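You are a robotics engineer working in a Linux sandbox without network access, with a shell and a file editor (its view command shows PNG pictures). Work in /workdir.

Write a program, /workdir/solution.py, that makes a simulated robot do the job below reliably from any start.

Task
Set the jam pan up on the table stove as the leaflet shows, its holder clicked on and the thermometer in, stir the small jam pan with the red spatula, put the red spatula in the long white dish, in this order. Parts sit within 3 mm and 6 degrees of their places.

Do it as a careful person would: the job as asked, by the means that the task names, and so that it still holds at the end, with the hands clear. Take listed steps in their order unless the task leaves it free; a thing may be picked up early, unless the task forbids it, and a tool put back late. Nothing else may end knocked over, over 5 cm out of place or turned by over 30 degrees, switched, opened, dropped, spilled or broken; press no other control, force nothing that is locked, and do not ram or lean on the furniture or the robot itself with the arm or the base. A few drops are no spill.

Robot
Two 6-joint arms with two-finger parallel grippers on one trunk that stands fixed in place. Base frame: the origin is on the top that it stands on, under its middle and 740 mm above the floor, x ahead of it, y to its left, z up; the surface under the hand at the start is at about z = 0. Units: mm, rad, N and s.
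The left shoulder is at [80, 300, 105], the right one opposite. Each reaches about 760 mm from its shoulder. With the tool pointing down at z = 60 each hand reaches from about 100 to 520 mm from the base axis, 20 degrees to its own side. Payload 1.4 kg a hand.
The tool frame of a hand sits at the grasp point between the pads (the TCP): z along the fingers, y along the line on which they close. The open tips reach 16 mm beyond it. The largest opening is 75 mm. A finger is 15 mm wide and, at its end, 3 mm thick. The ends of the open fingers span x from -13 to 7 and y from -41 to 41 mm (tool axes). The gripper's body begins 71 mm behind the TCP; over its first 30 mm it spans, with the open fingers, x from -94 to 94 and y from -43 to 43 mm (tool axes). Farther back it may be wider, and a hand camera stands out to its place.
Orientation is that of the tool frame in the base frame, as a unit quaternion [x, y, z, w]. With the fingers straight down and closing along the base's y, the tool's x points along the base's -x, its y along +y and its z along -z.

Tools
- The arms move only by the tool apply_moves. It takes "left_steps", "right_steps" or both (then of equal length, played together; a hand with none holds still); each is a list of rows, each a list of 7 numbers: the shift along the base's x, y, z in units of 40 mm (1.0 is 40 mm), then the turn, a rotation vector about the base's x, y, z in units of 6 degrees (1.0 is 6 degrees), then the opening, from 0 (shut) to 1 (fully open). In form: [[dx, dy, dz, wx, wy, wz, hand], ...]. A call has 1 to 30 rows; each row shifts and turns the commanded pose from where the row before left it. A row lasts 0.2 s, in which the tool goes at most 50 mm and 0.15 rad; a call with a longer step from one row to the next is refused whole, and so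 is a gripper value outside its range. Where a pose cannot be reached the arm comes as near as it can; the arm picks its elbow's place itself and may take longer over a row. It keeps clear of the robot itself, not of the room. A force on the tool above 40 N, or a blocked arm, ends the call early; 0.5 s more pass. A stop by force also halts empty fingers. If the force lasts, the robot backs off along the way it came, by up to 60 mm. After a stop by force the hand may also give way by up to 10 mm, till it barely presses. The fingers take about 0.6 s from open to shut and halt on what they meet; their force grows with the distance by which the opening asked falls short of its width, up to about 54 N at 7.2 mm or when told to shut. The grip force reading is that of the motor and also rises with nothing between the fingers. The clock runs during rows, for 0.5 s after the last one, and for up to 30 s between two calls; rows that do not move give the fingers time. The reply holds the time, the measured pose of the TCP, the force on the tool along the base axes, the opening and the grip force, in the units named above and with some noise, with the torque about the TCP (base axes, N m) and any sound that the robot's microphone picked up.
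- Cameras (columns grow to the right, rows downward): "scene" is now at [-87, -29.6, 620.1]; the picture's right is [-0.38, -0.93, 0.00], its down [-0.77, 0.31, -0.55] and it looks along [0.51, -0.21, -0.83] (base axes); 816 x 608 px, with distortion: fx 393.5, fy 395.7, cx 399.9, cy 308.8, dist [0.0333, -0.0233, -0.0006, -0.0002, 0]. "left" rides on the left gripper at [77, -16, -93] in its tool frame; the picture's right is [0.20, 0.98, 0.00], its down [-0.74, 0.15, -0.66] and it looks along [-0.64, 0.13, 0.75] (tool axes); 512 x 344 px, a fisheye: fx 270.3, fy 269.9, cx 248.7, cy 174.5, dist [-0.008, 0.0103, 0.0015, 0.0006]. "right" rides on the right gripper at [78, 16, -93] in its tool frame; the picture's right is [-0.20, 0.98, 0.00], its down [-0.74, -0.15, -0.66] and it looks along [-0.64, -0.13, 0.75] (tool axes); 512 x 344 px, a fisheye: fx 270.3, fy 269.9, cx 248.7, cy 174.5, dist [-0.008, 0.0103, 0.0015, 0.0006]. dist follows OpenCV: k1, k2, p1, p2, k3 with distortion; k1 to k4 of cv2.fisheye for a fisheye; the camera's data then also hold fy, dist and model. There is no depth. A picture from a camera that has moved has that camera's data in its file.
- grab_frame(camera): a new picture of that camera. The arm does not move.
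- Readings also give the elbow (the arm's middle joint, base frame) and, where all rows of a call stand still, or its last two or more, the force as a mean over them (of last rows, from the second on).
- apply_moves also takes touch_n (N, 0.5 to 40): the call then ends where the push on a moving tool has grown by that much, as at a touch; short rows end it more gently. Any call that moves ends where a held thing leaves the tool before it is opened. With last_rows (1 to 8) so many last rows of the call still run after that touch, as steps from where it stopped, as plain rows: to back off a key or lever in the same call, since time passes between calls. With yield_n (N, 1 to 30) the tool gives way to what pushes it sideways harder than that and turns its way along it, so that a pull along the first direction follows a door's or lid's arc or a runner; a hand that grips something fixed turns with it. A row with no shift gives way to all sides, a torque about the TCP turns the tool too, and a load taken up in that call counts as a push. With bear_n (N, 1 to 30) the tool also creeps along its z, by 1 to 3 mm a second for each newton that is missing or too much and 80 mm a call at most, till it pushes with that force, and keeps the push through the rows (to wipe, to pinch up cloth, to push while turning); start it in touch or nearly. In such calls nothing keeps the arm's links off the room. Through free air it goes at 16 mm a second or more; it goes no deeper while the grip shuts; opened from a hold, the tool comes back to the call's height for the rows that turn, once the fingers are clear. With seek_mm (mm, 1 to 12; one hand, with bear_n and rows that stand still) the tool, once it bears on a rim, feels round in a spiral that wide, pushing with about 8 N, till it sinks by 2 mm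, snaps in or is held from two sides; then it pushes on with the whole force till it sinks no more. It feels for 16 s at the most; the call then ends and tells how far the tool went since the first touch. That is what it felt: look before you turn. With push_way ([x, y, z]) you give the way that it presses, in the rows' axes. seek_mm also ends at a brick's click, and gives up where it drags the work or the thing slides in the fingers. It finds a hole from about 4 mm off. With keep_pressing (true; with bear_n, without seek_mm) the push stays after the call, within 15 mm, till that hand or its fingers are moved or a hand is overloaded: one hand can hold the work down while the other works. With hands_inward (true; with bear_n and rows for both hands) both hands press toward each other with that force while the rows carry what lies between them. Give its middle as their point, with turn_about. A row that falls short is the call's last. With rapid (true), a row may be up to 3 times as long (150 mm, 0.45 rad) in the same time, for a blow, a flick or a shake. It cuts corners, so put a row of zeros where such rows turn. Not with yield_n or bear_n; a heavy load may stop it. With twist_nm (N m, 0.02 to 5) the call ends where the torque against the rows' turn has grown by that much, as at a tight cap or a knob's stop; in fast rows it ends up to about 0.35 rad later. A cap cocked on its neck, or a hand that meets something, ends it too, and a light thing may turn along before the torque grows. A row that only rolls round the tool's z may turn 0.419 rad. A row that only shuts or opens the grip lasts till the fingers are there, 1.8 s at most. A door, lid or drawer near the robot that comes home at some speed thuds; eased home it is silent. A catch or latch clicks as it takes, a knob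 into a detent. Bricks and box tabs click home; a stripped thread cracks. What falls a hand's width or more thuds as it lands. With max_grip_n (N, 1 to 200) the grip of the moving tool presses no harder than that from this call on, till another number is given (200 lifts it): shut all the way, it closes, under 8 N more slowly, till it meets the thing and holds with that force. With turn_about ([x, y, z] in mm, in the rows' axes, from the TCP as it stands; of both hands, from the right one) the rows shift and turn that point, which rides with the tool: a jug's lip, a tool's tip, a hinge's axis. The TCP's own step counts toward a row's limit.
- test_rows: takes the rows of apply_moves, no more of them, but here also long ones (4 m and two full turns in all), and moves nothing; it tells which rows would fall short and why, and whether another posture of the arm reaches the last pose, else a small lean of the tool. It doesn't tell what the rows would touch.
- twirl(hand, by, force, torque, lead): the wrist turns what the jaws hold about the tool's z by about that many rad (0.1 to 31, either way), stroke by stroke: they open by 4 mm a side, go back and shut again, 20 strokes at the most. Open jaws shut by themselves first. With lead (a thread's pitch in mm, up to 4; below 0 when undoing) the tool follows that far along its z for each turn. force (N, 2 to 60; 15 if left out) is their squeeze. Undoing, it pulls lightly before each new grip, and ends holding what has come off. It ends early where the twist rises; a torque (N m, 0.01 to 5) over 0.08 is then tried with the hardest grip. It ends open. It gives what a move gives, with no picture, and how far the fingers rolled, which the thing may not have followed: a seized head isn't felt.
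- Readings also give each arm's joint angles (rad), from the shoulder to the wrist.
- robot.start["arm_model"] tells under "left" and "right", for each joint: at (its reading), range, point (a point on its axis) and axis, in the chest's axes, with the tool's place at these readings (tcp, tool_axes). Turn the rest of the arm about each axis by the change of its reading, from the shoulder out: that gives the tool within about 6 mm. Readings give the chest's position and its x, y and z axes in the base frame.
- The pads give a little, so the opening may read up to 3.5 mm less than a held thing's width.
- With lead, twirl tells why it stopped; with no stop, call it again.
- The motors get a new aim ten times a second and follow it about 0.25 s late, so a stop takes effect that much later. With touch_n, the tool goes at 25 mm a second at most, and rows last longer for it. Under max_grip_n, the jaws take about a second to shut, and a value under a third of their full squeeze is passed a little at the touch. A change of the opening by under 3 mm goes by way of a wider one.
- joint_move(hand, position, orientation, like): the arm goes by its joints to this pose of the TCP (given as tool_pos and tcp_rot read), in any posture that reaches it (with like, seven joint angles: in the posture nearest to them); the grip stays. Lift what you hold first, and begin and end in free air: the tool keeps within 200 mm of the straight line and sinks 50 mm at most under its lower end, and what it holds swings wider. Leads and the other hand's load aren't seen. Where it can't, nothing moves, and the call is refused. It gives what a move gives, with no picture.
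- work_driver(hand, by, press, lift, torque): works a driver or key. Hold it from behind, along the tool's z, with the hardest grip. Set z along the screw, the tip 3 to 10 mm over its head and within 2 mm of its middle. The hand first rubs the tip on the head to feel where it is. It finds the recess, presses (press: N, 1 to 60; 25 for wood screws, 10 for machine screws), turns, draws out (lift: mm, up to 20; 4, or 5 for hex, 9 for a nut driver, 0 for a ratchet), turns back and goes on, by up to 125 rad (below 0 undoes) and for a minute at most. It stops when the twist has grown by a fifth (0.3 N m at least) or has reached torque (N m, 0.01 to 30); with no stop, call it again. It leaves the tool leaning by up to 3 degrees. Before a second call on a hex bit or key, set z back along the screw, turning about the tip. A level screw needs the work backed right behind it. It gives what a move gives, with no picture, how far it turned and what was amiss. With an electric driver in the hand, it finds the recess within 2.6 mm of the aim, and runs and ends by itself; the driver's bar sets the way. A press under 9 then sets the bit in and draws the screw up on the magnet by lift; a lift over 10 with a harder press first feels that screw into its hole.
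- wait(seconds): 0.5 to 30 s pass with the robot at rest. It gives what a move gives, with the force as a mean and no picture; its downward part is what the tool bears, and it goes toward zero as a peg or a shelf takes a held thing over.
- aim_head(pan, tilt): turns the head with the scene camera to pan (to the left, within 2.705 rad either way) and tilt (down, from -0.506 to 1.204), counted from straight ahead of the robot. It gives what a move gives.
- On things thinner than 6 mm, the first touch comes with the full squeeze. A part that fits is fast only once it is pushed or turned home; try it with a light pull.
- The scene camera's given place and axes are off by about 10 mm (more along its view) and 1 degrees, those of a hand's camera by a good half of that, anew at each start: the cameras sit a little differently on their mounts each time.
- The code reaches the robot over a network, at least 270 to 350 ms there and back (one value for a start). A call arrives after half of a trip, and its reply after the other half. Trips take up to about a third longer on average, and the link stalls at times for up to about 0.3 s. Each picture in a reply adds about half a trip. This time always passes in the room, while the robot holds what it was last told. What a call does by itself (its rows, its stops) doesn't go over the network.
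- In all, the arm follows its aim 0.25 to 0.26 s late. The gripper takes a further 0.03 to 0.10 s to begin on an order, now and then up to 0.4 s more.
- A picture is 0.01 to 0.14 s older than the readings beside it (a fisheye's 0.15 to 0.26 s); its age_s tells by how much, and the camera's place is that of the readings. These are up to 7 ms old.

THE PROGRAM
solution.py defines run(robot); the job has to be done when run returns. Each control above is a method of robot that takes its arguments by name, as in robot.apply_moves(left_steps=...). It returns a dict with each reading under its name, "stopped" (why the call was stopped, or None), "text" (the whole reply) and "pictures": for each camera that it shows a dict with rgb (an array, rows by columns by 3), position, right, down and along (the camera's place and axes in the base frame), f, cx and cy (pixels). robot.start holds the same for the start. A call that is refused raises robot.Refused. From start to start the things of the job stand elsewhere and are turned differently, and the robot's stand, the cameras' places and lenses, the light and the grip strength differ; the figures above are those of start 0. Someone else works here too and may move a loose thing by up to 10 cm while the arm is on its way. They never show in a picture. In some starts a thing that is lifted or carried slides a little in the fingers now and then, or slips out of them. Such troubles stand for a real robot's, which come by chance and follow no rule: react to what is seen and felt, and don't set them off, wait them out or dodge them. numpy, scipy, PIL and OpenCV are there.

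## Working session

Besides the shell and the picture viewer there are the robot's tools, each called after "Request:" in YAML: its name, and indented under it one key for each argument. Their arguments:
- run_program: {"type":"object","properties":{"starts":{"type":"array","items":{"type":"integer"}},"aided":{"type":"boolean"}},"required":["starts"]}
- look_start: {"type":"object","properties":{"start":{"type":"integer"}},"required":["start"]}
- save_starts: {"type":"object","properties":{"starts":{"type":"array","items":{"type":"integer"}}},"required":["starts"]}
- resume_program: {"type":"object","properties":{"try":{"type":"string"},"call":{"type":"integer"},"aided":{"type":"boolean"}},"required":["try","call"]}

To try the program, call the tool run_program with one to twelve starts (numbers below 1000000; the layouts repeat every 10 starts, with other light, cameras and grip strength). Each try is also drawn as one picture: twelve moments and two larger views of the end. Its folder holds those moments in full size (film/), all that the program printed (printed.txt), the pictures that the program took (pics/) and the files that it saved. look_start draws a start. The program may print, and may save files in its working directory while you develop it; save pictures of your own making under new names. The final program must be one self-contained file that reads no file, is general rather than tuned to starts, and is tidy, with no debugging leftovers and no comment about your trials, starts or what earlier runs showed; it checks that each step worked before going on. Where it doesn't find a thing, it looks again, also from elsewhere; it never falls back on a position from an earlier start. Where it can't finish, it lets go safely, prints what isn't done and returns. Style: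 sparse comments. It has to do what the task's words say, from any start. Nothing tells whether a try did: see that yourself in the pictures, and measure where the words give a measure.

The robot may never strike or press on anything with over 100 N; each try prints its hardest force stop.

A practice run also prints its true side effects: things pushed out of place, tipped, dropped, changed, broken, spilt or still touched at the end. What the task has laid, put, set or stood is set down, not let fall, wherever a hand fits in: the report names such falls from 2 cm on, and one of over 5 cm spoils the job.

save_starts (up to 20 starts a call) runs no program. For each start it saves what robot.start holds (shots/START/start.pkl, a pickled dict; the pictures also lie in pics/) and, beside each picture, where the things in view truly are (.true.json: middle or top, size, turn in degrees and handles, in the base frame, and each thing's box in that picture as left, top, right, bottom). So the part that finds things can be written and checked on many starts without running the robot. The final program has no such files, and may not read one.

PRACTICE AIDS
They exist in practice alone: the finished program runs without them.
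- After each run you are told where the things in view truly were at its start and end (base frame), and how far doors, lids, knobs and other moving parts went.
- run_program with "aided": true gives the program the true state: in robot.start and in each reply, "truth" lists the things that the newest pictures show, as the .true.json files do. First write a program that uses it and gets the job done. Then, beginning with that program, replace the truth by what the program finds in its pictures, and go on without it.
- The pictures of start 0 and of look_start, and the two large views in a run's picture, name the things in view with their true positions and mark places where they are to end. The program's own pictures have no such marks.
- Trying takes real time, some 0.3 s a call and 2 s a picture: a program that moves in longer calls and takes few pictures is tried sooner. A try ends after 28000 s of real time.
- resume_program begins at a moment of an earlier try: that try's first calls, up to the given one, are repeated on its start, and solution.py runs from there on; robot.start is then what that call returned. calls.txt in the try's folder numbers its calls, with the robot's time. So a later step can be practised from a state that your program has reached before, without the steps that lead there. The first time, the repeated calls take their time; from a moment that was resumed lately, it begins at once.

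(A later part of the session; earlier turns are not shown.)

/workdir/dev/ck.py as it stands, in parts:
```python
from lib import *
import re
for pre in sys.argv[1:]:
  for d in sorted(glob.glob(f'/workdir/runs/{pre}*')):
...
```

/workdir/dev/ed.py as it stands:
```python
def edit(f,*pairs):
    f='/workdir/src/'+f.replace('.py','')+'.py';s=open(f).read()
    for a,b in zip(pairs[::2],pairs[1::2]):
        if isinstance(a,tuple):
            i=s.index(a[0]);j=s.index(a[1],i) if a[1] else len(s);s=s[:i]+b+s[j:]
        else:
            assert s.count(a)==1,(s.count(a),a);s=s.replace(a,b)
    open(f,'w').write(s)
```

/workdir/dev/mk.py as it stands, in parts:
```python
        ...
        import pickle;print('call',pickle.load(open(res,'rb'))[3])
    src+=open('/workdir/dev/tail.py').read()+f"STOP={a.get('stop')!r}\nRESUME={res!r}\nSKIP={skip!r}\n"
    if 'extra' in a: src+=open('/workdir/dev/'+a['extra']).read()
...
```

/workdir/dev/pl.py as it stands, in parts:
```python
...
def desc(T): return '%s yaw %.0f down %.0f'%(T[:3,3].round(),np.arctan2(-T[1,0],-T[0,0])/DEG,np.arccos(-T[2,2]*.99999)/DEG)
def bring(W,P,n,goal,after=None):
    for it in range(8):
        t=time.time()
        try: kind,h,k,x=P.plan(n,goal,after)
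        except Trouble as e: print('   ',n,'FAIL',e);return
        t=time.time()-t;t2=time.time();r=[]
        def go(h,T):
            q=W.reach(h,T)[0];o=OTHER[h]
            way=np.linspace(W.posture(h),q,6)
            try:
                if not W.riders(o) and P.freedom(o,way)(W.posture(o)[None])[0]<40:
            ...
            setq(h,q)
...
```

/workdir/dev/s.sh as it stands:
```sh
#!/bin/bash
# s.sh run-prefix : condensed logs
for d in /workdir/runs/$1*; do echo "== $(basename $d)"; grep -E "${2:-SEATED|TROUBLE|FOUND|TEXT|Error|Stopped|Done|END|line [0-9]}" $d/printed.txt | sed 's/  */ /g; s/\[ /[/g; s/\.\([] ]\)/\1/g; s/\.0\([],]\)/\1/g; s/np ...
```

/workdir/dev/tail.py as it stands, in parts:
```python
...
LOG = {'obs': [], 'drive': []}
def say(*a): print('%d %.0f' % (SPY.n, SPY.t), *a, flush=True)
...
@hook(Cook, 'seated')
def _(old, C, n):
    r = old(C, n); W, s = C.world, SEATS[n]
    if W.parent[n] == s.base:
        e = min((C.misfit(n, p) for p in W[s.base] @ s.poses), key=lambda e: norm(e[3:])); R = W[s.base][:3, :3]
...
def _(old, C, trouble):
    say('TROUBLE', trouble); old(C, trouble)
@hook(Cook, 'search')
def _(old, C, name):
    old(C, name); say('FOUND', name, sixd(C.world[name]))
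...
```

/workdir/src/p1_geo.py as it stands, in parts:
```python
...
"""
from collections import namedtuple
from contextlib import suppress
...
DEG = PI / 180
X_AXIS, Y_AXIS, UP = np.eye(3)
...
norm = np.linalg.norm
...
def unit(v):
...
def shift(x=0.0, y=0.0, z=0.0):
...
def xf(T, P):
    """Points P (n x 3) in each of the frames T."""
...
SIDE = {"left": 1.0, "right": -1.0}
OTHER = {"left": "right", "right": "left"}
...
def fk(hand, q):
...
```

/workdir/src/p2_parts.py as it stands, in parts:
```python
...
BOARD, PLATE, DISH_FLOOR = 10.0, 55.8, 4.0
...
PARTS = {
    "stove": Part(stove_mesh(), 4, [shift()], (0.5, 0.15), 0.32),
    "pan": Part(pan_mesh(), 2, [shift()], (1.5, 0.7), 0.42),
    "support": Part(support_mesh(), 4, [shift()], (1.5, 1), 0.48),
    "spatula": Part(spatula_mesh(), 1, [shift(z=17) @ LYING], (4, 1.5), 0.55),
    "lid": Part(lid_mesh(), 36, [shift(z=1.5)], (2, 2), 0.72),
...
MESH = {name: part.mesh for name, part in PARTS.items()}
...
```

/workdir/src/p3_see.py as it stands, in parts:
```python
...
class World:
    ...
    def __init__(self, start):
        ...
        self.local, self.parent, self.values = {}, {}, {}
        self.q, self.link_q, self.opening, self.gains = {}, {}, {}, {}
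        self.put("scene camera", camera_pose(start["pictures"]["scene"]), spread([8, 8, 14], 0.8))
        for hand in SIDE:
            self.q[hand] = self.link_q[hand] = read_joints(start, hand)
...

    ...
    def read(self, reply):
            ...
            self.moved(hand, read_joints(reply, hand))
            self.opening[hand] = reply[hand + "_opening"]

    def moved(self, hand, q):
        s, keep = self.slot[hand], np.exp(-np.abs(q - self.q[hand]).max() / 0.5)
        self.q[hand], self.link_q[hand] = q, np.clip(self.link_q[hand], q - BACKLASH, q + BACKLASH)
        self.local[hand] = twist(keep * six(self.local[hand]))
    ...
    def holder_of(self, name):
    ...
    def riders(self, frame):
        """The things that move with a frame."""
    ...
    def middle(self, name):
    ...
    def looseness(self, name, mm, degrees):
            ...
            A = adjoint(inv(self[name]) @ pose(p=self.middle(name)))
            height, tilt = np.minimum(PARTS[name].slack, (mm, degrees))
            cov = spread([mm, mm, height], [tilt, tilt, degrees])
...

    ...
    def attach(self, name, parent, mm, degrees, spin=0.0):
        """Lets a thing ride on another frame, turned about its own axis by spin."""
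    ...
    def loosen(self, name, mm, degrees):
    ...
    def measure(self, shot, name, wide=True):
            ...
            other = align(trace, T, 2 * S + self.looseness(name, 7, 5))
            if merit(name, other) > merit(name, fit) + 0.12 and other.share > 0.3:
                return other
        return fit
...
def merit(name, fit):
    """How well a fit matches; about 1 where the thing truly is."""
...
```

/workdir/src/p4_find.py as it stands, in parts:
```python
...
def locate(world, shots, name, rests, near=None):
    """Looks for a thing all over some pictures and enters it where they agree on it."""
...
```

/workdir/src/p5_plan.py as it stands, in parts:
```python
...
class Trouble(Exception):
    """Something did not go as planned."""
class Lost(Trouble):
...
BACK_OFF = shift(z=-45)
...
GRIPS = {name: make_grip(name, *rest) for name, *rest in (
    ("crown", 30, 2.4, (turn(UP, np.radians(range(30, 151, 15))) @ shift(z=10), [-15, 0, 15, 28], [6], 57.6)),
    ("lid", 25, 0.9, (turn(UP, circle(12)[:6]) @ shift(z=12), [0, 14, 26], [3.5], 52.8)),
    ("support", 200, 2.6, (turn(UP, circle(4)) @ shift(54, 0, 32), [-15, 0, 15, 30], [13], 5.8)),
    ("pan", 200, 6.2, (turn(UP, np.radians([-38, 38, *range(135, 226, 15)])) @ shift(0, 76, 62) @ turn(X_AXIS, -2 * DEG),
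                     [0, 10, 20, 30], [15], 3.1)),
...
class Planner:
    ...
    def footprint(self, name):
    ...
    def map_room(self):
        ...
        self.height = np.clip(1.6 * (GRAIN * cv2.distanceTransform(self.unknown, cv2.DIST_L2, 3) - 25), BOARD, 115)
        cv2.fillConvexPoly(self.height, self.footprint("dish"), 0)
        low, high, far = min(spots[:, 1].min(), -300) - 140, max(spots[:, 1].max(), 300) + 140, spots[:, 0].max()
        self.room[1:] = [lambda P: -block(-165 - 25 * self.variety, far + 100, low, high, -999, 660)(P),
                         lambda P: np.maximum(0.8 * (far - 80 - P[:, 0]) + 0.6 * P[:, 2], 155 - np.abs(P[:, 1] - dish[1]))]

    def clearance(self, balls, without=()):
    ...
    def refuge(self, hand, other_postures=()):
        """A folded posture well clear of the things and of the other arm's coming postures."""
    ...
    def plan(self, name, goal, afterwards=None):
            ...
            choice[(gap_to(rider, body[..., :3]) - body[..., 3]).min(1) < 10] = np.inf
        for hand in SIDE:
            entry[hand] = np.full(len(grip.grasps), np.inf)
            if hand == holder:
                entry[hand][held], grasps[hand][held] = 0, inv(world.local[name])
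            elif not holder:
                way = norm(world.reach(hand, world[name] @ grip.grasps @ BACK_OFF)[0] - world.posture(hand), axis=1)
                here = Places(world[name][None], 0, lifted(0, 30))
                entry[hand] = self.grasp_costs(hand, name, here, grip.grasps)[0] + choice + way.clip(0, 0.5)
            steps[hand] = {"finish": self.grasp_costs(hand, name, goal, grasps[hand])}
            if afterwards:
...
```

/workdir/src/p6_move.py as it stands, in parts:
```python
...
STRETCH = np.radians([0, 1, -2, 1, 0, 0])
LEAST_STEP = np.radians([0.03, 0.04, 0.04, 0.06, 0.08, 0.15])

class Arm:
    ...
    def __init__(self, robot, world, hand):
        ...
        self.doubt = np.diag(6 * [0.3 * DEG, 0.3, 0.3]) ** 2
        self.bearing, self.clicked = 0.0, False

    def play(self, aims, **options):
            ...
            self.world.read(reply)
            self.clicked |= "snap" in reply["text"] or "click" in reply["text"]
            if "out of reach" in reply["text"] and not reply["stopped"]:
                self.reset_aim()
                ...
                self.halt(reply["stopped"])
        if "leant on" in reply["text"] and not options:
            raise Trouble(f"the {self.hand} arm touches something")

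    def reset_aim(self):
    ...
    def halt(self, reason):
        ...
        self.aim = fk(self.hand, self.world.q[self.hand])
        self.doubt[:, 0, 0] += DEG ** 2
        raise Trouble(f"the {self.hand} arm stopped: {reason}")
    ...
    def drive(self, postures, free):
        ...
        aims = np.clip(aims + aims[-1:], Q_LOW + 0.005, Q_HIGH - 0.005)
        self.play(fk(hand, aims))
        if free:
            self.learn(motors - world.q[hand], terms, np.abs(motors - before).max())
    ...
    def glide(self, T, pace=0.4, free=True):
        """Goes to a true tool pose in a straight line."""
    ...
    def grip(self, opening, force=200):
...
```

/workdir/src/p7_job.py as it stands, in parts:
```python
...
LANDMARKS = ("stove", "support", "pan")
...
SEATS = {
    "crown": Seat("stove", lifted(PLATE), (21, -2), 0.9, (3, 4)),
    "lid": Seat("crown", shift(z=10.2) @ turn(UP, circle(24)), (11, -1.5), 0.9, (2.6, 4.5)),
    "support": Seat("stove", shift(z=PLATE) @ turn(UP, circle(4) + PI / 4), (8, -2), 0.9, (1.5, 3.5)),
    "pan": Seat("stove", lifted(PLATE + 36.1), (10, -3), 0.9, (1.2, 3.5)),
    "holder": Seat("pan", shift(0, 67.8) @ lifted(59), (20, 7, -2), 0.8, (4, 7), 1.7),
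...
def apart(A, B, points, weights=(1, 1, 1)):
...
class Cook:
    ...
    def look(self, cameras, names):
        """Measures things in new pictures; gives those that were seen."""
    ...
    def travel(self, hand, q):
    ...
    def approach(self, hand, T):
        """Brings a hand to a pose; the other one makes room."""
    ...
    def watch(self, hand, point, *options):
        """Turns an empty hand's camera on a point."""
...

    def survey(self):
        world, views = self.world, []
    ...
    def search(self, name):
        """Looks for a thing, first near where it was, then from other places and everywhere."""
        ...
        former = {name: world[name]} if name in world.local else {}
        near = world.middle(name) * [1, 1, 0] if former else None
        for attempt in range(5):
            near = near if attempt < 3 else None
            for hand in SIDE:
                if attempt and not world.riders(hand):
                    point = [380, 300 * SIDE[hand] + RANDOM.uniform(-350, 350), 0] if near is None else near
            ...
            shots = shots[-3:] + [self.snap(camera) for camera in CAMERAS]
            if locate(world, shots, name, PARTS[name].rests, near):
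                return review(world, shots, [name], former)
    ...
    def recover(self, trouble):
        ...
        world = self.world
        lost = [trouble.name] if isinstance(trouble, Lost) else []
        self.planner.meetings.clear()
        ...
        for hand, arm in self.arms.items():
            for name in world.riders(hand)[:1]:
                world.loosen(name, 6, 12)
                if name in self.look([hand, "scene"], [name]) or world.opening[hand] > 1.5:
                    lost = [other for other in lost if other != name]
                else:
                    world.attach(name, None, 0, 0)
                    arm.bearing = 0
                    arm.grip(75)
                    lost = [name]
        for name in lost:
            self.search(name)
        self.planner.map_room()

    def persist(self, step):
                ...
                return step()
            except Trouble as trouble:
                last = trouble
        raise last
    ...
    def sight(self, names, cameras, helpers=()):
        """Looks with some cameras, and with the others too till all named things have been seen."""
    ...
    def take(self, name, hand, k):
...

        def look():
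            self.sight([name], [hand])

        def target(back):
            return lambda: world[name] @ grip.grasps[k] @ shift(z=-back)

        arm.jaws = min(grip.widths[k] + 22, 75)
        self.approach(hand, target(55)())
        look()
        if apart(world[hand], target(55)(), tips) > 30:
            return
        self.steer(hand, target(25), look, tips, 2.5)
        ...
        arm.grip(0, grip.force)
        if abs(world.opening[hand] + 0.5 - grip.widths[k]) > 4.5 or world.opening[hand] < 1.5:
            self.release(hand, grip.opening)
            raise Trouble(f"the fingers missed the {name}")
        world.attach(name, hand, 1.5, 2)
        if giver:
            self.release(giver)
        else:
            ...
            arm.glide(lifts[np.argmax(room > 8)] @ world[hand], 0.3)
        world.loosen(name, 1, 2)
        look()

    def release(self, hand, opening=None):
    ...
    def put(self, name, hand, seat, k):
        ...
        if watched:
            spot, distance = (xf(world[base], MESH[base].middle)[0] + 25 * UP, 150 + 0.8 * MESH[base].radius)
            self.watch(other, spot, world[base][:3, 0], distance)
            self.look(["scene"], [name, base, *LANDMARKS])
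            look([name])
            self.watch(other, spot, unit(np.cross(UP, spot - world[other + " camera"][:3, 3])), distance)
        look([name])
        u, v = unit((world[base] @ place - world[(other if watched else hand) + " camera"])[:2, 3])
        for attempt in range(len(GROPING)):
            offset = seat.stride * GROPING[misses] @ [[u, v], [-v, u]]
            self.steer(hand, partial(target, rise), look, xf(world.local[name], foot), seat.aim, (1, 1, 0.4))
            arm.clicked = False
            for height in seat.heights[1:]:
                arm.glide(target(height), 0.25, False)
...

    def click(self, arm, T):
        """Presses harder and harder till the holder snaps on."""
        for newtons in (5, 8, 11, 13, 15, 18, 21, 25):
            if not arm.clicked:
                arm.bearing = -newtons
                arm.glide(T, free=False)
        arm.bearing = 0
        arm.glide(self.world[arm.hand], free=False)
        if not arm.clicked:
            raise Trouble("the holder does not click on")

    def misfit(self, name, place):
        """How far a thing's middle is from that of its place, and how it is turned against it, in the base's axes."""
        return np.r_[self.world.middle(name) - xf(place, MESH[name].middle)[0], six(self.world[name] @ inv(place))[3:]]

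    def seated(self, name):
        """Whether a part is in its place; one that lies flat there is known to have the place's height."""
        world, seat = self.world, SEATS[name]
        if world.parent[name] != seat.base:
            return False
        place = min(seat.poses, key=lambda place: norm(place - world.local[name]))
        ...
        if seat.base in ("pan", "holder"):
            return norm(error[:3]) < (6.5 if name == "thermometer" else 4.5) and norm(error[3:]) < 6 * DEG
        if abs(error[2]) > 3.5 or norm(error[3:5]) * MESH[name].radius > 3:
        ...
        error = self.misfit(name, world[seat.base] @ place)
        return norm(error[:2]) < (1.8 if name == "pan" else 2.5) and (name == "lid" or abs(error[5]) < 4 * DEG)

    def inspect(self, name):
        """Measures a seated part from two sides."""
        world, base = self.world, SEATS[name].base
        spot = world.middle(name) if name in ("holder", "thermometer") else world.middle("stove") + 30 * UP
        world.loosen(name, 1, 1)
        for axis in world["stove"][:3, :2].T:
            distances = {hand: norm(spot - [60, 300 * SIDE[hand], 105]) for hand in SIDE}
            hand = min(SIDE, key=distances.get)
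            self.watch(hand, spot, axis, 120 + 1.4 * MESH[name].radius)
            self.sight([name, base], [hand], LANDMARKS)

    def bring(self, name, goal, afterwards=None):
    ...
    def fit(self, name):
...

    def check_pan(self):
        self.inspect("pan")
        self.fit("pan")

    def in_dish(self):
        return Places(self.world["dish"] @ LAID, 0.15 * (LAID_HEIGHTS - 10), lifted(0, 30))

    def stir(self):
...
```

```bash
cd /workdir/dev; cat > e.py <<'E'
from ed import edit
edit('p6_move',
'self.doubt[:, 0, 0] += DEG ** 2','self.doubt += np.diag(6 * [DEG, 0, 0]) ** 2',
'self.bearing, self.clicked = 0.0, False','self.bearing = 0.0',
'''            self.clicked |= "snap" in reply["text"] or "click" in reply["text"]
''','',
'''        if "leant on" in reply["text"] and not options:
            raise Trouble(f"the {self.hand} arm touches something")
''','''        return reply["text"]
''',
'''        self.play(fk(hand, aims))
''','''        if "leant on" in self.play(fk(hand, aims)):
            raise Trouble(f"the {hand} arm touches something")
        if world.riders(hand) and world.opening[hand] < EMPTY:
            raise Trouble(f"the {hand} hand has lost its load")
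''',
'LEAST_STEP = np','EMPTY = 1.5\nLEAST_STEP = np')
edit('p3_see',
'''self.gains = {}, {}, {}, {}
''','''self.gains = {}, {}, {}, {}
        self.clicked, self.fallen = False, set()
''',
'''            self.opening[hand] = reply[hand + "_opening"]

''','''            self.opening[hand] = reply[hand + "_opening"]
        for sound in re.findall(r"\\b(snap|click|pop)\\b", reply["text"]):
            self.clicked = sound != "pop"

''',
'np.minimum(PARTS[name].slack, (mm, degrees))','np.minimum((7, 7) if name in self.fallen else PARTS[name].slack, (mm, degrees))',
'''            if merit(name, other) > merit(name, fit) + 0.12 and other.share > 0.3:
''','''            needed = max(merit(name, fit) + 0.25, 0.75) if self.holder_of(name) else merit(name, fit) + 0.12
            if merit(name, other) > needed and other.share > 0.3:
''')
edit('p5_plan',
'''        cv2.fillConvexPoly(self.height, self.footprint("dish"), 0)
''','''        cv2.fillConvexPoly(self.height, self.footprint("dish"), 0)
        for name in world.fallen:
            floor = float(np.clip(xf(world[name], MESH[name].skin)[:, 2].min() - 2, -2, BOARD))
            cv2.polylines(self.height, [self.footprint(name)], True, floor, 30)
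''')
edit('p7_job',
'''    def survey(self):''','''    def from_two_sides(self, hand, point, distance, look, across=np.zeros(3)):
        for _ in range(2):
            self.watch(hand, point, across, distance)
            look()
            across = unit((point - self.world[hand + " camera"][:3, 3]) * [1, 1, 0])

    def survey(self):''',
'''        near = world.middle(name) * [1, 1, 0] if former else None
''','''        near = world.middle(name) * [1, 1, 0] if former else None
        rests = PARTS[name].rests
        if name in world.fallen:
            rests = [shift(z=-3 - xf(rest, MESH[name].skin)[:, 2].min()) @ rest for rest in rests]
''',
'locate(world, shots, name, PARTS[name].rests, near)','locate(world, shots, name, rests, near)',
('            for name in world.riders(hand)[:1]:','        for name in lost:'),
'''            for name in world.riders(hand)[:1]:
                arm.grip(0, GRIPS[name].force)
                if world.opening[hand] < EMPTY:
                    world.attach(name, None, 0, 0)
                    world.fallen.add(name)
                    arm.bearing = 0
                    arm.grip(75)
                    lost.add(name)
                elif name in lost:
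                    world.loosen(name, 6, 12)
                    self.look([hand, "scene", OTHER[hand]], [name])
                    lost.remove(name)
''',
'lost = [trouble.name] if isinstance(trouble, Lost) else []','lost = {trouble.name} if isinstance(trouble, Lost) else set()',
'''            except Trouble as trouble:
                last = trouble''','''            except Exception as trouble:
                last = trouble''',
'''        def look():
            self.sight([name], [hand])

        def target(back):''','''        def look():
            before = target(0)()
            self.sight([name], [hand])
            if apart(before, target(0)(), tips) > 12:
                arm.glide(world[hand] @ BACK_OFF)
                raise Trouble(f"the {name} has moved between the fingers")

        def target(back):''',
'''        look()
        if apart(world[hand], target(55)(), tips) > 30:''','''        self.sight([name], [hand])
        if apart(world[hand], target(55)(), tips) > 30:''',
'world.opening[hand] < 1.5:\n            self.release','world.opening[hand] < EMPTY:\n            self.release',
'''        world.attach(name, hand, 1.5, 2)
''','''        world.attach(name, hand, 1.5, 2)
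        world.fallen.discard(name)
''',
'''        world.loosen(name, 1, 2)
        look()
''','''        world.loosen(name, 1, 2)
        self.sight([name], [hand])
''',
('            spot, distance = (xf(world[base]','        u, v = unit'),
'''            self.look(["scene"], [name, base, *LANDMARKS])
            self.from_two_sides(other, world.middle(base) + 25 * UP, 150 + 0.8 * MESH[base].radius,
                                partial(look, [name]), world[base][:3, 0])
        else:
            look([name])
''',
'            arm.clicked = False\n','',
('    def click(self','    def misfit'),
'''    def click(self, arm, T):
        """Presses harder and harder till the holder snaps on, and a little inward, so that the pan doesn't tip."""
        world, start = self.world, self.world[arm.hand]
        inward, lean = -world["pan"][:2, 1], np.zeros(2)
        for newtons in (5, 8, 10, 12, 14, 16, 18, 21, 24):
            if not world.clicked:
                arm.bearing = -newtons
                arm.glide(shift(*lean + 0.12 * newtons * inward) @ T, free=False)
                lean += 0.7 * (start - world[arm.hand])[:2, 3]
        arm.bearing = -2
        arm.glide(shift(z=-2) @ start, free=False)
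        if not world.clicked:
            arm.bearing = 0
            arm.glide(shift(z=20) @ start, free=False)
            raise Trouble("the holder does not click on")

''',
'''        if world.parent[name] != seat.base:
''','''        if world.parent[name] != seat.base or name == "holder" and not world.clicked:
''',
('    def inspect(self','    def bring'),
'''    def inspect(self, name):
        """Measures a seated part from several sides."""
        world, names = self.world, [name, SEATS[name].base]
        spot, distance = world.middle(name) + 15 * UP, 130 + 1.3 * MESH[name].radius
        near = min(SIDE, key=lambda hand: -SIDE[hand] * spot[1])
        world.loosen(name, 1, 1)
        self.from_two_sides(near, spot, distance, partial(self.sight, names, [near], LANDMARKS))
        self.watch(OTHER[near], spot, np.zeros(3), distance)
        self.look([OTHER[near], "scene"], [*names, *LANDMARKS])

''',
('    def check_pan(self','    def in_dish'),
'''    def check_pan(self):
        self.inspect("pan")
        if not self.seated("pan"):
            self.fit("pan")
            self.inspect("pan")
            self.fit("pan")
''',
'''        for hand in SIDE:
            self.travel(hand, self.planner.refuge(hand))
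''','''        for hand in SIDE:
            self.travel(hand, self.planner.refuge(hand))
        self.sight(["pan", "holder", "thermometer"], ["scene"], ["stove"])
        for name in ("pan", "holder", "thermometer"):
            if not self.seated(name, 1.5):
                self.inspect(name)
                self.fit(name)
                raise Trouble(f"the {name} had shifted")
''',
'''    def seated(self, name):''','''    def seated(self, name, leeway=0.0):''',
'''< (6.5 if name == "thermometer" else 4.5) and''','''< (6.5 if name == "thermometer" else 4.5) + leeway and''',
'''(1.8 if name == "pan" else 2.5) and''','''(1.8 if name == "pan" else 2.5) + leeway and''',
'''        except Trouble as trouble:
            for hand in SIDE:''','''        except Exception as trouble:
            for hand in SIDE:''')
edit('p1_geo','from collections','import re\nfrom collections')
E
python e.py; head -14 ../src/p1_geo.py; python - <<'E'
s=open('/workdir/dev/tail.py').read()
s=s.replace('''def _(old, C, n):
    r = old(C, n); W''','''def _(old, C, n, *a):
    r = old(C, n, *a); W''').replace("if W.parent[n] == s.base:","if W.parent[n] == s.base and LOG.get('last') != (n, SPY.n):\n        LOG['last'] = n, SPY.n")
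s=s.replace("say('TROUBLE', trouble); old","say('TROUBLE', trouble)\n    if not isinstance(trouble, Trouble): traceback.print_exception(trouble, file=sys.stdout)\n    old")
open('/workdir/dev/tail.py','w').write(s)
E
python mk.py
```

```text
"""Sets up the table stove with its jam pan, stirs the jam and lays the spatula in the dish.

Lengths are in mm and angles in rad; poses are 4 x 4 matrices in the base frame.
"""
import re
from collections import namedtuple
from contextlib import suppress
from functools import partial
from itertools import product

import cv2
import numpy as np
from scipy.ndimage import gaussian_filter1d, maximum_filter1d
from scipy.sparse.csgraph import dijkstra
1956 lines
```

```bash
cd /workdir/dev; cat > e.py <<'E'
from ed import edit
edit('p3_see','(snap|click|pop)','(snap|pop)','sound != "pop"','sound == "snap"',
'''    def loosen(self, name''','''    def drop(self, name):
        self.attach(name, None, 0, 0)
        self.fallen.add(name)

    def loosen(self, name''')
edit('p7_job',
'''                    world.attach(name, None, 0, 0)
                    world.fallen.add(name)
''','''                    world.drop(name)
''',
'''        for name in lost:
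            self.search(name)
''','''        for name in lost:
            if world.parent[name]:
                self.search("stove")
                if name in self.inspect(name):
                    continue
                world.drop(name)
            self.search(name)
''',
('    def inspect(self','    def bring'),
'''    def inspect(self, name):
        """Measures a seated part from several sides; gives the things that were seen."""
        world, seen = self.world, set()
        spot, distance = world.middle(name) + 15 * UP, 130 + 1.3 * MESH[name].radius
        near, *far = sorted((hand for hand in SIDE if not world.riders(hand)), key=lambda hand: -SIDE[hand] * spot[1])

        def look(*cameras):
            seen.update(self.look(cameras, [name, SEATS[name].base, *LANDMARKS, *world.riders(name)]))

        world.loosen(name, 1, 1)
        self.from_two_sides(near, spot, distance, partial(look, near))
        for hand in far:
            self.watch(hand, spot, np.zeros(3), distance)
        look(*far, "scene")
        return seen

''',
'''        if not self.seated(name):
            self.inspect(name)
        if not self.seated(name):
''','''        if not self.seated(name) and name not in self.inspect(name):
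            raise Lost(name)
        if not self.seated(name):
''',
('''        for hand in SIDE:
            self.travel(hand, self.planner.refuge(hand))
        self.sight''','    def let_go'),
'''        self.inspect("pan")
        for name in ("pan", "holder", "thermometer"):
            if not self.seated(name, 1.2):
                self.fit(name)
        for hand in SIDE:
            self.travel(hand, self.planner.refuge(hand))

''',
'"""Checks that the spatula lies in the dish, and takes','"""Checks that the spatula lies in the dish and the parts still sit right, and takes',
'''            if not blocked and norm(error''','''            if name == "holder" and world.clicked or not blocked and norm(error''',
'''        self.approach(hand, target(rise + 15))
''','''        self.approach(hand, target(rise + 15))
        world.clicked &= name != "holder"
''')
E
python e.py; python mk.py
```

```text
1969 lines
```

Request:
run_program:
  starts: [22,20,25,28,31,34]
  aided: true

```text
start 22: the program ran to its end; ended at 894 s after 503 calls; force stops 0; side effects: none; picture: runs/019_start22/film.png
truly, at the start (base frame, mm): table stove middle [310.0, -268.0, 36.0], turned 170.0 degrees; brass burner crown middle [361.0, -506.0, 18.0], turned -19.0 degrees; small burner lid middle [456.0, -505.0, 20.0], turned -179.0 degrees; pan support middle [229.0, 80.0, 32.0], turned -77.0 degrees; small jam pan middle [455.0, 82.0, 48.0], turned -92.0 degrees; sugar thermometer middle [371.0, -686.0, 28.0], turned -89.0 degrees; thermometer holder middle [253.0, -508.0, 40.0], turned -89.0 degrees; red spatula middle [363.0, -601.0, 28.0], turned -89.0 degrees; stove dish top [595.0, -630.0, 4.0], turned -90.0 degrees; blue t-shirt middle [354.0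, 310.0, 32.0], its own corners (two of the hem, then the upper outer ends) [[350.0, 389.0, 1.0], [358.0, 317.0, 1.0], [256.0, 261.0, 1.0], [431.0, 365.0, 1.0]], the middle of its top edge [332.0, 226.0, 5.0], 20% lying open; green jar cloth middle [628.0, 315.0, 15.0], its own corners [[594.0, 358.0, 3.0], [609.0, 224.0, 35.0], [683.0, 219.0, 10.0], [699.0, 363.0, 1.0]], 39% lying open; pan board middle [363.0, 59.0, 5.0], turned -92.0 degrees; table stove leaflet middle [670.0, -255.0, 133.0], turned -90.0 degrees; tool board middle [372.0, -586.0, 20.0], turned -89.0 degrees; long white dish middle [595.0, -630.0, 8.0], turned -90.0 degrees
truly, at the end (base frame, mm): table stove middle [310.0, -268.0, 36.0], turned 170.0 degrees; pan support middle [309.0, -275.0, 78.0], turned -100.0 degrees; small jam pan middle [309.0, -277.0, 130.0], turned 171.0 degrees; sugar thermometer middle [300.0, -337.0, 199.0], turned -10.0 degrees; thermometer holder middle [299.0, -340.0, 167.0], turned 170.0 degrees; red spatula middle [592.0, -630.0, 9.0], turned 176.0 degrees; stove dish top [595.0, -630.0, 4.0], turned -90.0 degrees; pan board middle [363.0, 59.0, 5.0], turned -92.0 degrees; blue t-shirt middle [354.0, 310.0, 32.0], its own corners (two of the hem, then the upper outer ends) [[350.0, 389.0, 1.0], [358.0, 317.0, 1.0], [256.0, 261.0, 1.0], [431.0, 365.0, 1.0]], the middle of its top edge [332.0, 226.0, 5.0], 20% lying open; green jar cloth middle [628.0, 315.0, 15.0], its own corners [[594.0, 358.0, 3.0], [609.0, 224.0, 35.0], [683.0, 219.0, 10.0], [699.0, 363.0, 1.0]], 39% lying open; table stove leaflet middle [670.0, -255.0, 133.0], turned -90.0 degrees

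start 20: the program ran to its end; ended at 902 s after 454 calls; force stops 0; side effects: none; picture: runs/019_start20/film.png
truly, at the start (base frame, mm): table stove middle [329.0, -255.0, 36.0], turned 99.0 degrees; brass burner crown middle [354.0, -507.0, 18.0], turned -18.0 degrees; small burner lid middle [449.0, -503.0, 20.0], turned -178.0 degrees; pan support middle [218.0, 33.0, 32.0], turned -51.0 degrees; small jam pan middle [471.0, 72.0, 48.0], turned -91.0 degrees; sugar thermometer middle [368.0, -687.0, 28.0], turned -88.0 degrees; thermometer holder middle [246.0, -511.0, 40.0], turned -88.0 degrees; red spatula middle [358.0, -602.0, 28.0], turned -88.0 degrees; stove dish top [595.0, -630.0, 4.0], turned -90.0 degrees; blue t-shirt middle [354.0, 310.0, 32.0], its own corners (two of the hem, then the upper outer ends) [[350.0, 389.0, 1.0], [358.0, 317.0, 1.0], [256.0, 261.0, 1.0], [431.0, 365.0, 1.0]], the middle of its top edge [332.0, 226.0, 5.0], 20% lying open; tool board middle [367.0, -587.0, 20.0], turned -88.0 degrees; green jar cloth middle [628.0, 315.0, 15.0], its own corners [[594.0, 358.0, 3.0], [609.0, 224.0, 35.0], [683.0, 219.0, 10.0], [699.0, 363.0, 1.0]], 39% lying open; pan board middle [379.0, 49.0, 5.0], turned -91.0 degrees; checked tea towel middle [330.0, -828.0, 26.0], its own corners [[342.0, -760.0, 1.0], [235.0, -794.0, 1.0], [270.0, -888.0, 1.0], [355.0, -780.0, 38.0]], 21% lying open
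truly, at the end (base frame, mm): table stove middle [329.0, -255.0, 36.0], turned 99.0 degrees; brass burner crown middle [323.0, -256.0, 64.0], turned 98.0 degrees; small burner lid middle [323.0, -256.0, 74.0], turned -138.0 degrees; pan support middle [323.0, -256.0, 78.0], turned -81.0 degrees; small jam pan middle [319.0, -256.0, 130.0], turned 99.0 degrees; sugar thermometer middle [126.0, -190.0, 5.0], turned 11.0 degrees; thermometer holder middle [255.0, -266.0, 167.0], turned 100.0 degrees; red spatula middle [598.0, -628.0, 9.0], turned 0.0 degrees; stove dish top [595.0, -630.0, 4.0], turned -90.0 degrees; tool board middle [367.0, -587.0, 20.0], turned -88.0 degrees; long white dish middle [595.0, -630.0, 8.0], turned -90.0 degrees; pan board middle [379.0, 49.0, 5.0], turned -91.0 degrees; checked tea towel middle [330.0, -828.0, 26.0], its own corners [[342.0, -760.0, 1.0], [235.0, -794.0, 1.0], [270.0, -888.0, 1.0], [355.0, -780.0, 38.0]], 21% lying open; table stove leaflet middle [670.0, -255.0, 133.0], turned -90.0 degrees

start 25: the program ran to its end; ended at 761 s after 501 calls; force stops 0; side effects: none; picture: runs/019_start25/film.png
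truly, at the start (base frame, mm): table stove middle [274.0, 56.0, 36.0], turned 92.0 degrees; brass burner crown middle [346.0, -202.0, 18.0], turned -18.0 degrees; small burner lid middle [441.0, -198.0, 20.0], turned -178.0 degrees; pan support middle [301.0, 314.0, 32.0], turned -92.0 degrees; small jam pan middle [478.0, 377.0, 48.0], turned -92.0 degrees; sugar thermometer middle [360.0, -381.0, 28.0], turned -88.0 degrees; thermometer holder middle [238.0, -206.0, 40.0], turned -88.0 degrees; red spatula middle [349.0, -297.0, 28.0], turned -88.0 degrees; stove dish top [595.0, -330.0, 4.0], turned -90.0 degrees; tool board middle [359.0, -281.0, 20.0], turned -88.0 degrees; pan board middle [386.0, 354.0, 5.0], turned -92.0 degrees; long white dish middle [595.0, -330.0, 8.0], turned -90.0 degrees; checked tea towel middle [330.0, -528.0, 26.0], its own corners [[342.0, -460.0, 1.0], [235.0, -494.0, 1.0], [270.0, -588.0, 1.0], [355.0, -480.0, 38.0]], 21% lying open; blue t-shirt middle [354.0, 610.0, 32.0], its own corners (two of the hem, then the upper outer ends) [[350.0, 689.0, 1.0], [358.0, 617.0, 1.0], [256.0, 561.0, 1.0], [431.0, 665.0, 1.0]], the middle of its top edge [332.0, 526.0, 5.0], 20% lying open; table stove leaflet middle [670.0, 45.0, 133.0], turned -90.0 degrees; green jar cloth middle [628.0, 615.0, 15.0], its own corners [[594.0, 658.0, 3.0], [609.0, 524.0, 35.0], [683.0, 519.0, 10.0], [699.0, 663.0, 1.0]], 39% lying open
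truly, at the end (base frame, mm): table stove middle [274.0, 56.0, 36.0], turned 92.0 degrees; pan support middle [269.0, 57.0, 78.0], turned -88.0 degrees; small jam pan middle [262.0, 54.0, 130.0], turned 89.0 degrees; sugar thermometer middle [360.0, -381.0, 28.0], turned -88.0 degrees; thermometer holder middle [343.0, -201.0, 26.0], turned -45.0 degrees; red spatula middle [349.0, -297.0, 28.0], turned -88.0 degrees; stove dish top [595.0, -330.0, 4.0], turned -90.0 degrees; tool board middle [359.0, -281.0, 20.0], turned -88.0 degrees; long white dish middle [595.0, -330.0, 8.0], turned -90.0 degrees; checked tea towel middle [330.0, -528.0, 26.0], its own corners [[342.0, -460.0, 1.0], [235.0, -494.0, 1.0], [270.0, -588.0, 1.0], [355.0, -480.0, 38.0]], 21% lying open; pan board middle [386.0, 354.0, 5.0], turned -92.0 degrees; table stove leaflet middle [670.0, 45.0, 133.0], turned -90.0 degrees

start 28: the program ran to its end; ended at 667 s after 360 calls; force stops 0; side effects: none; picture: runs/019_start28/film.png
truly, at the start (base frame, mm): table stove middle [305.0, -264.0, 36.0], turned 15.0 degrees; brass burner crown middle [365.0, -495.0, 18.0], turned -20.0 degrees; small burner lid middle [460.0, -495.0, 20.0], turned 180.0 degrees; pan support middle [244.0, 44.0, 32.0], turned -110.0 degrees; small jam pan middle [454.0, 80.0, 48.0], turned -91.0 degrees; sugar thermometer middle [373.0, -675.0, 28.0], turned -90.0 degrees; thermometer holder middle [257.0, -495.0, 40.0], turned -90.0 degrees; red spatula middle [365.0, -590.0, 28.0], turned -90.0 degrees; stove dish top [595.0, -630.0, 4.0], turned -90.0 degrees; blue t-shirt middle [354.0, 310.0, 32.0], its own corners (two of the hem, then the upper outer ends) [[350.0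, 389.0, 1.0], [358.0, 317.0, 1.0], [256.0, 261.0, 1.0], [431.0, 365.0, 1.0]], the middle of its top edge [332.0, 226.0, 5.0], 20% lying open; tool board middle [375.0, -575.0, 20.0], turned -90.0 degrees; green jar cloth middle [628.0, 315.0, 15.0], its own corners [[594.0, 358.0, 3.0], [609.0, 224.0, 35.0], [683.0, 219.0, 10.0], [699.0, 363.0, 1.0]], 39% lying open; pan board middle [363.0, 57.0, 5.0], turned -91.0 degrees; checked tea towel middle [330.0, -828.0, 26.0], its own corners [[342.0, -760.0, 1.0], [235.0, -794.0, 1.0], [270.0, -888.0, 1.0], [355.0, -780.0, 38.0]], 21% lying open
truly, at the end (base frame, mm): table stove middle [398.0, -255.0, 36.0], turned 12.0 degrees; pan support middle [397.0, -248.0, 78.0], turned -168.0 degrees; small jam pan middle [397.0, -247.0, 130.0], turned 12.0 degrees; sugar thermometer middle [387.0, -190.0, 199.0], turned 12.0 degrees; thermometer holder middle [384.0, -184.0, 167.0], turned 12.0 degrees; red spatula middle [558.0, -644.0, 20.0], turned -150.0 degrees; stove dish top [595.0, -630.0, 4.0], turned -90.0 degrees; tool board middle [375.0, -575.0, 20.0], turned -90.0 degrees; blue t-shirt middle [354.0, 310.0, 32.0], its own corners (two of the hem, then the upper outer ends) [[350.0, 389.0, 1.0], [358.0, 317.0, 1.0], [256.0, 261.0, 1.0], [431.0, 365.0, 1.0]], the middle of its top edge [332.0, 226.0, 5.0], 20% lying open; pan board middle [363.0, 57.0, 5.0], turned -91.0 degrees; checked tea towel middle [330.0, -828.0, 26.0], its own corners [[342.0, -760.0, 1.0], [235.0, -794.0, 1.0], [270.0, -888.0, 1.0], [355.0, -780.0, 38.0]], 21% lying open; long white dish middle [595.0, -630.0, 8.0], turned -90.0 degrees; green jar cloth middle [628.0, 315.0, 15.0], its own corners [[594.0, 358.0, 3.0], [609.0, 224.0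, 35.0], [683.0, 219.0, 10.0], [699.0, 363.0, 1.0]], 39% lying open

start 31: the program ran to its end; ended at 394 s after 231 calls; force stops 0; side effects: none; picture: runs/019_start31/film.png
truly, at the start (base frame, mm): table stove middle [273.0, 44.0, 36.0], turned 166.0 degrees; brass burner crown middle [347.0, -210.0, 18.0], turned -17.0 degrees; small burner lid middle [442.0, -206.0, 20.0], turned -177.0 degrees; pan support middle [257.0, 362.0, 32.0], turned 128.0 degrees; small jam pan middle [481.0, 385.0, 48.0], turned -90.0 degrees; sugar thermometer middle [362.0, -390.0, 28.0], turned -87.0 degrees; thermometer holder middle [239.0, -215.0, 40.0], turned -87.0 degrees; red spatula middle [351.0, -305.0, 28.0], turned -87.0 degrees; stove dish top [595.0, -330.0, 4.0], turned -90.0 degrees; tool board middle [360.0, -290.0, 20.0], turned -87.0 degrees; pan board middle [390.0, 360.0, 5.0], turned -90.0 degrees; long white dish middle [595.0, -330.0, 8.0], turned -90.0 degrees; checked tea towel middle [330.0, -528.0, 26.0], its own corners [[342.0, -460.0, 1.0], [235.0, -494.0, 1.0], [270.0, -588.0, 1.0], [355.0, -480.0, 38.0]], 21% lying open; blue t-shirt middle [354.0, 610.0, 32.0], its own corners (two of the hem, then the upper outer ends) [[350.0, 689.0, 1.0], [358.0, 617.0, 1.0], [256.0, 561.0, 1.0], [431.0, 665.0, 1.0]], the middle of its top edge [332.0, 526.0, 5.0], 20% lying open; table stove leaflet middle [670.0, 45.0, 133.0], turned -90.0 degrees; green jar cloth middle [628.0, 615.0, 15.0], its own corners [[594.0, 658.0, 3.0], [609.0, 524.0, 35.0], [683.0, 519.0, 10.0], [699.0, 663.0, 1.0]], 39% lying open
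truly, at the end (base frame, mm): table stove middle [273.0, 44.0, 36.0], turned 166.0 degrees; brass burner crown middle [271.0, 38.0, 64.0], turned 166.0 degrees; small burner lid middle [272.0, 38.0, 74.0], turned -146.0 degrees; pan support middle [271.0, 37.0, 78.0], turned 76.0 degrees; small jam pan middle [272.0, 34.0, 130.0], turned 166.0 degrees; sugar thermometer middle [362.0, -390.0, 28.0], turned -87.0 degrees; thermometer holder middle [345.0, -210.0, 26.0], turned -135.0 degrees; red spatula middle [351.0, -305.0, 28.0], turned -87.0 degrees; stove dish top [595.0, -330.0, 4.0], turned -90.0 degrees; tool board middle [360.0, -290.0, 20.0], turned -87.0 degrees; checked tea towel middle [330.0, -528.0, 26.0], its own corners [[342.0, -460.0, 1.0], [235.0, -494.0, 1.0], [270.0, -588.0, 1.0], [355.0, -480.0, 38.0]], 21% lying open; long white dish middle [595.0, -330.0, 8.0], turned -90.0 degrees; table stove leaflet middle [670.0, 45.0, 133.0], turned -90.0 degrees

start 34: the program ran to its end; ended at 967 s after 492 calls; force stops 0; side effects: none; picture: runs/019_start34/film.png
truly, at the start (base frame, mm): table stove middle [383.0, -242.0, 36.0], turned -75.0 degrees; brass burner crown middle [363.0, -504.0, 18.0], turned -19.0 degrees; small burner lid middle [458.0, -503.0, 20.0], turned -179.0 degrees; pan support middle [253.0, 75.0, 32.0], turned 9.0 degrees; small jam pan middle [481.0, 85.0, 48.0], turned -90.0 degrees; sugar thermometer middle [372.0, -684.0, 28.0], turned -89.0 degrees; thermometer holder middle [255.0, -505.0, 40.0], turned -89.0 degrees; red spatula middle [364.0, -599.0, 28.0], turned -89.0 degrees; stove dish top [595.0, -630.0, 4.0], turned -90.0 degrees; blue t-shirt middle [353.0, 310.0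, 32.0], its own corners (two of the hem, then the upper outer ends) [[350.0, 389.0, 1.0], [358.0, 317.0, 1.0], [256.0, 261.0, 1.0], [431.0, 365.0, 1.0]], the middle of its top edge [332.0, 226.0, 5.0], 20% lying open; tool board middle [374.0, -584.0, 20.0], turned -89.0 degrees; green jar cloth middle [628.0, 315.0, 15.0], its own corners [[594.0, 358.0, 3.0], [609.0, 224.0, 35.0], [683.0, 219.0, 10.0], [699.0, 363.0, 1.0]], 39% lying open; pan board middle [390.0, 60.0, 5.0], turned -90.0 degrees; checked tea towel middle [330.0, -828.0, 26.0], its own corners [[342.0, -760.0, 1.0], [235.0, -794.0, 1.0], [270.0, -888.0, 1.0], [355.0, -780.0, 38.0]], 21% lying open
truly, at the end (base frame, mm): table stove middle [383.0, -242.0, 36.0], turned -75.0 degrees; pan support middle [387.0, -239.0, 78.0], turned -76.0 degrees; small jam pan middle [532.0, -137.0, 69.0], turned -68.0 degrees; sugar thermometer middle [616.0, -105.0, 91.0], turned -68.0 degrees; thermometer holder middle [601.0, -108.0, 64.0], turned -68.0 degrees; red spatula middle [561.0, -657.0, 19.0], turned -19.0 degrees; stove dish top [593.0, -630.0, 4.0], turned -89.0 degrees; pan board middle [390.0, 60.0, 5.0], turned -90.0 degrees; blue t-shirt middle [354.0, 310.0, 32.0], its own corners (two of the hem, then the upper outer ends) [[350.0, 389.0, 1.0], [358.0, 317.0, 1.0], [256.0, 261.0, 1.0], [431.0, 365.0, 1.0]], the middle of its top edge [332.0, 226.0, 5.0], 20% lying open; green jar cloth middle [628.0, 315.0, 15.0], its own corners [[594.0, 358.0, 3.0], [609.0, 224.0, 35.0], [683.0, 219.0, 10.0], [699.0, 363.0, 1.0]], 39% lying open; table stove leaflet middle [694.0, -254.0, 133.0], turned -90.0 degrees
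```

```bash
cd /workdir; dev/s.sh 019 "SEATED.*False|SEATED (pan|holder)|TROUBLE|FOUND|TEXT|Error|Stopped|Done|END|line [0-9]" | sed 's/ tilt 0 z .*//'
```

```text
== 019_start20
141 TEXT None right hand out of reach, approached as far as the arm can: row 1 (row 1: the arm can't take that pose from this posture; short by 0.0 mm and 0.052 rad)
142 TROUBLE the right arm stopped: a pose is out of its reach
142 pan True [-0.4 1.3 0 ] [-0 -0 -0.1] TRUE [0.4 -0.2] yaw 0 tilt 1 z [91, 170]
191 TEXT None heard: snap
196 holder True [0.3 0.9 0.6] [-0.5 0.1 0.2] TRUE [0.1 0.2] yaw 0
203 pan True [0.4 1.2 -0.5] [0.1 -0 -0.3] TRUE [1.6 0.7] yaw 0
234 TROUBLE the right arm finds no free way
354 pan True [1 1.7 0.1] [0.2 -0 0.3] TRUE [0.6 0.8] yaw 0
354 holder True [-0.2 0.2 0.2] [0.5 -0.4 0.1] TRUE [0.1 0.2] yaw 1
354 thermometer False [-8.4 -7 -5.5] [-1.2 0.7 -7 ] TRUE [-0.1 0.3] yaw -180
369 TEXT None right hand out of reach, approached as far as the arm can: row 10 (row 10: the arm can't take that pose from this posture; short by 21.0 mm and 0.07 rad)
370 TROUBLE the right arm stopped: a pose is out of its reach
372 TEXT None heard: thud, thud
379 pan True [0.4 0.4 0.1] [-0.1 -0 0.8] TRUE [0.6 0.8] yaw 0
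379 holder True [-0.3 0.2 0.1] [0.5 -0.4 0.1] TRUE [0.1 0.2] yaw 1
383 TEXT None right hand out of reach, approached as far as the arm can: row 15 (row 15: the arm can't take that pose from this posture; short by 6.0 mm and 0.035 rad)
384 TROUBLE the right arm stopped: a pose is out of its reach
397 TEXT None right hand out of reach, approached as far as the arm can: row 4 (row 4: joint 4 at its end (1 is at the shoulder); short by 11.0 mm and 0.105 rad)
398 TROUBLE the right arm stopped: a pose is out of its reach
408 pan True [0.4 0.5 -0.5] [-0 -0 0.4] TRUE [0.6 0.8] yaw 0
408 holder True [-1.8 0 -1.6] [1.3 1 0.2] TRUE [0.1 0.2] yaw 1
412 TROUBLE the thermometer is not where it was
425 FOUND thermometer [99.3 -85.1 8.4 -15.8 122.4 -122.5]
435 pan True [0.8 0.5 -0.4] [0 -0 0.3] TRUE [0.6 0.8] yaw 0
435 holder True [-0.5 0.3 -0.7] [0.8 1.2 -0.2] TRUE [0.1 0.2] yaw 1
439 TEXT None left hand out of reach, approached as far as the arm can: row 2 (row 2: the arm would meet the robot's body; short by 4.0 mm and 0.017 rad)
440 TROUBLE the left arm stopped: a pose is out of its reach
450 pan True [-0.3 1.1 0.3] [-0 -0 0.6] TRUE [0.6 0.8] yaw 0
450 holder True [-0.5 0.3 -0.5] [0.7 1.1 -0.2] TRUE [0.1 0.2] yaw 1
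453 TEXT None left hand out of reach, approached as far as the arm can: row 2 (row 2: the arm would meet the robot's body; short by 7.0 mm and 0.017 rad)
Stopped because the left arm stopped: a pose is out of its reach Not done: check the end state.
454 END cpu 180
== 019_start22
120 pan True [0.8 0.3 -0.1] [-0 0.1 0.3] TRUE [0.2 1 ] yaw 1
211 TEXT None heard: snap
213 TEXT None heard: pop
216 holder False [9.5 -7.3 -3.3] [6 0.6 0.2] TRUE [1.2 -1.6] yaw 0 tilt 9 z [148, 184]
225 holder False [-2.3 -1.1 -0.7] [9.5 0.9 0.6] TRUE [1.2 -1.6] yaw 0 tilt 9 z [148, 184]
225 TROUBLE the holder does not sit right
264 TEXT None heard: snap
269 holder True [-0.7 -0.2 1.1] [0.2 1 0.2] TRUE [-1 -0.1] yaw -1
276 pan True [1.1 0.2 0.1] [0 0.1 1.6] TRUE [1.4 0.2] yaw 2
381 TROUBLE the right arm does not reach
461 pan False [2.3 6.7 -0.1] [-0 0.1 5 ] TRUE [1.2 7.3] yaw 5
501 pan True [-0.4 -1 -0.5] [0 0.1 0.3] TRUE [-0.6 -0.2] yaw 1
501 holder True [-0.3 0.4 1 ] [0.1 0.8 -0.2] TRUE [0 -0.8] yaw -1
Done: the stove is set up, the jam is stirred and the spatula lies in the dish.
503 END cpu 142
== 019_start25
129 pan True [0.9 0.9 0.2] [-0 0 0.7] TRUE [1.3 0.8] yaw 2
250 TROUBLE the holder does not go down into its place
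329 TROUBLE the holder does not go down into its place
389 TROUBLE the holder does not click on
429 TROUBLE the holder does not click on
463 TROUBLE the holder does not click on
Stopped because the holder does not click on Not done: seat the holder, check the pan's place, seat the thermometer, stir the jam, put the spatula in the dish, check the 
501 END cpu 117
== 019_start28
30 TROUBLE the stove is not where it was
34 FOUND stove [398.5 -244.2 -0.1 -0 0.1 12.8]
166 pan True [0.4 -1.1 -0.1] [0 -0.1 -0.3] TRUE [0.7 -1.2] yaw 0
197 TEXT None heard: snap
202 holder True [-0.3 -0.2 0.2] [-0 -0.2 0.1] TRUE [0.4 -0.3] yaw 0
209 pan True [0.1 -1.5 -0.1] [-0 0 -0.6] TRUE [0.7 -1.2] yaw 0
358 pan True [0.2 -1.6 -0.3] [0 0 -0.3] TRUE [0.7 -1.2] yaw 0
358 holder True [-0.1 0 -0.1] [-0 -0.4 0 ] TRUE [0.4 -0.3] yaw 0
Done: the stove is set up, the jam is stirred and the spatula lies in the dish.
360 END cpu 118
== 019_start31
112 pan True [-1 0.7 -0.1] [0.1 -0 -0.2] TRUE [-1.4 0.7] yaw 0
145 TROUBLE the holder is not where it was
153 FOUND holder [338.1 -216.6 13.4 0.7 -1.8 -135.7]
162 TROUBLE the holder is not where it was
170 FOUND holder [339.4 -216.5 12.2 2 -2.1 -134.1]
180 TROUBLE the holder is not where it was
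188 FOUND holder [339 -215.8 11.4 1.2 -2 -134.1]
198 TROUBLE the holder is not where it was
206 FOUND holder [338.4 -215.9 13.7 -0.3 -0 -135.3]
215 TROUBLE the holder is not where it was
223 FOUND holder [339.7 -216.2 12.3 1.4 -1.7 -134.2]
Stopped because the holder is not where it was Not done: seat the holder, check the pan's place, seat the thermometer, stir the jam, put the spatula in the dish, check th
231 END cpu 109
== 019_start34
112 pan True [-0.4 -0.3 -0.6] [0 0.1 0.5] TRUE [1.4 -0.2] yaw 1
124 TEXT stopped in row 16 (left hand): the arm was blocked (arm near the other arm); the commanded pose is now the measured one stopped in row 16 (left hand): the arm wa
124 TROUBLE the left arm stopped: stopped in row 16 (left hand): the arm was blocked (arm near the other arm); the commanded pose is now the measured one
152 TEXT None heard: snap
157 holder True [-0.5 -0 0.1] [0.5 -0.2 0.2] TRUE [0.1 0.9] yaw 0
164 pan True [0.9 -1.2 -0.1] [-0 -0 1.1] TRUE [1.1 -1.2] yaw 1
355 TROUBLE the spatula is not where it was
388 TEXT None heard: thud
418 TROUBLE the spatula is nowhere to be seen
425 TEXT None left hand out of reach, approached as far as the arm can: row 15 (row 15: the arm is stretched; short by 20.0 mm and 0.07 rad)
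426 TROUBLE the left arm stopped: a pose is out of its reach
452 TROUBLE the spatula is nowhere to be seen
462 pan False [-6.8 3.8 0.2] [0.1 -0.1 -7.7] TRUE [-6.6 5 ] yaw -8
481 TEXT None left hand out of reach, approached as far as the arm can: row 2 (row 2: the arm can't take that pose from this posture; short by 19.0 mm and 0.07 rad)
482 TROUBLE the left arm stopped: a pose is out of its reach
483 TROUBLE the right arm finds no free way
Stopped because the right arm finds no free way Not done: check the end state.
492 END cpu 222
```

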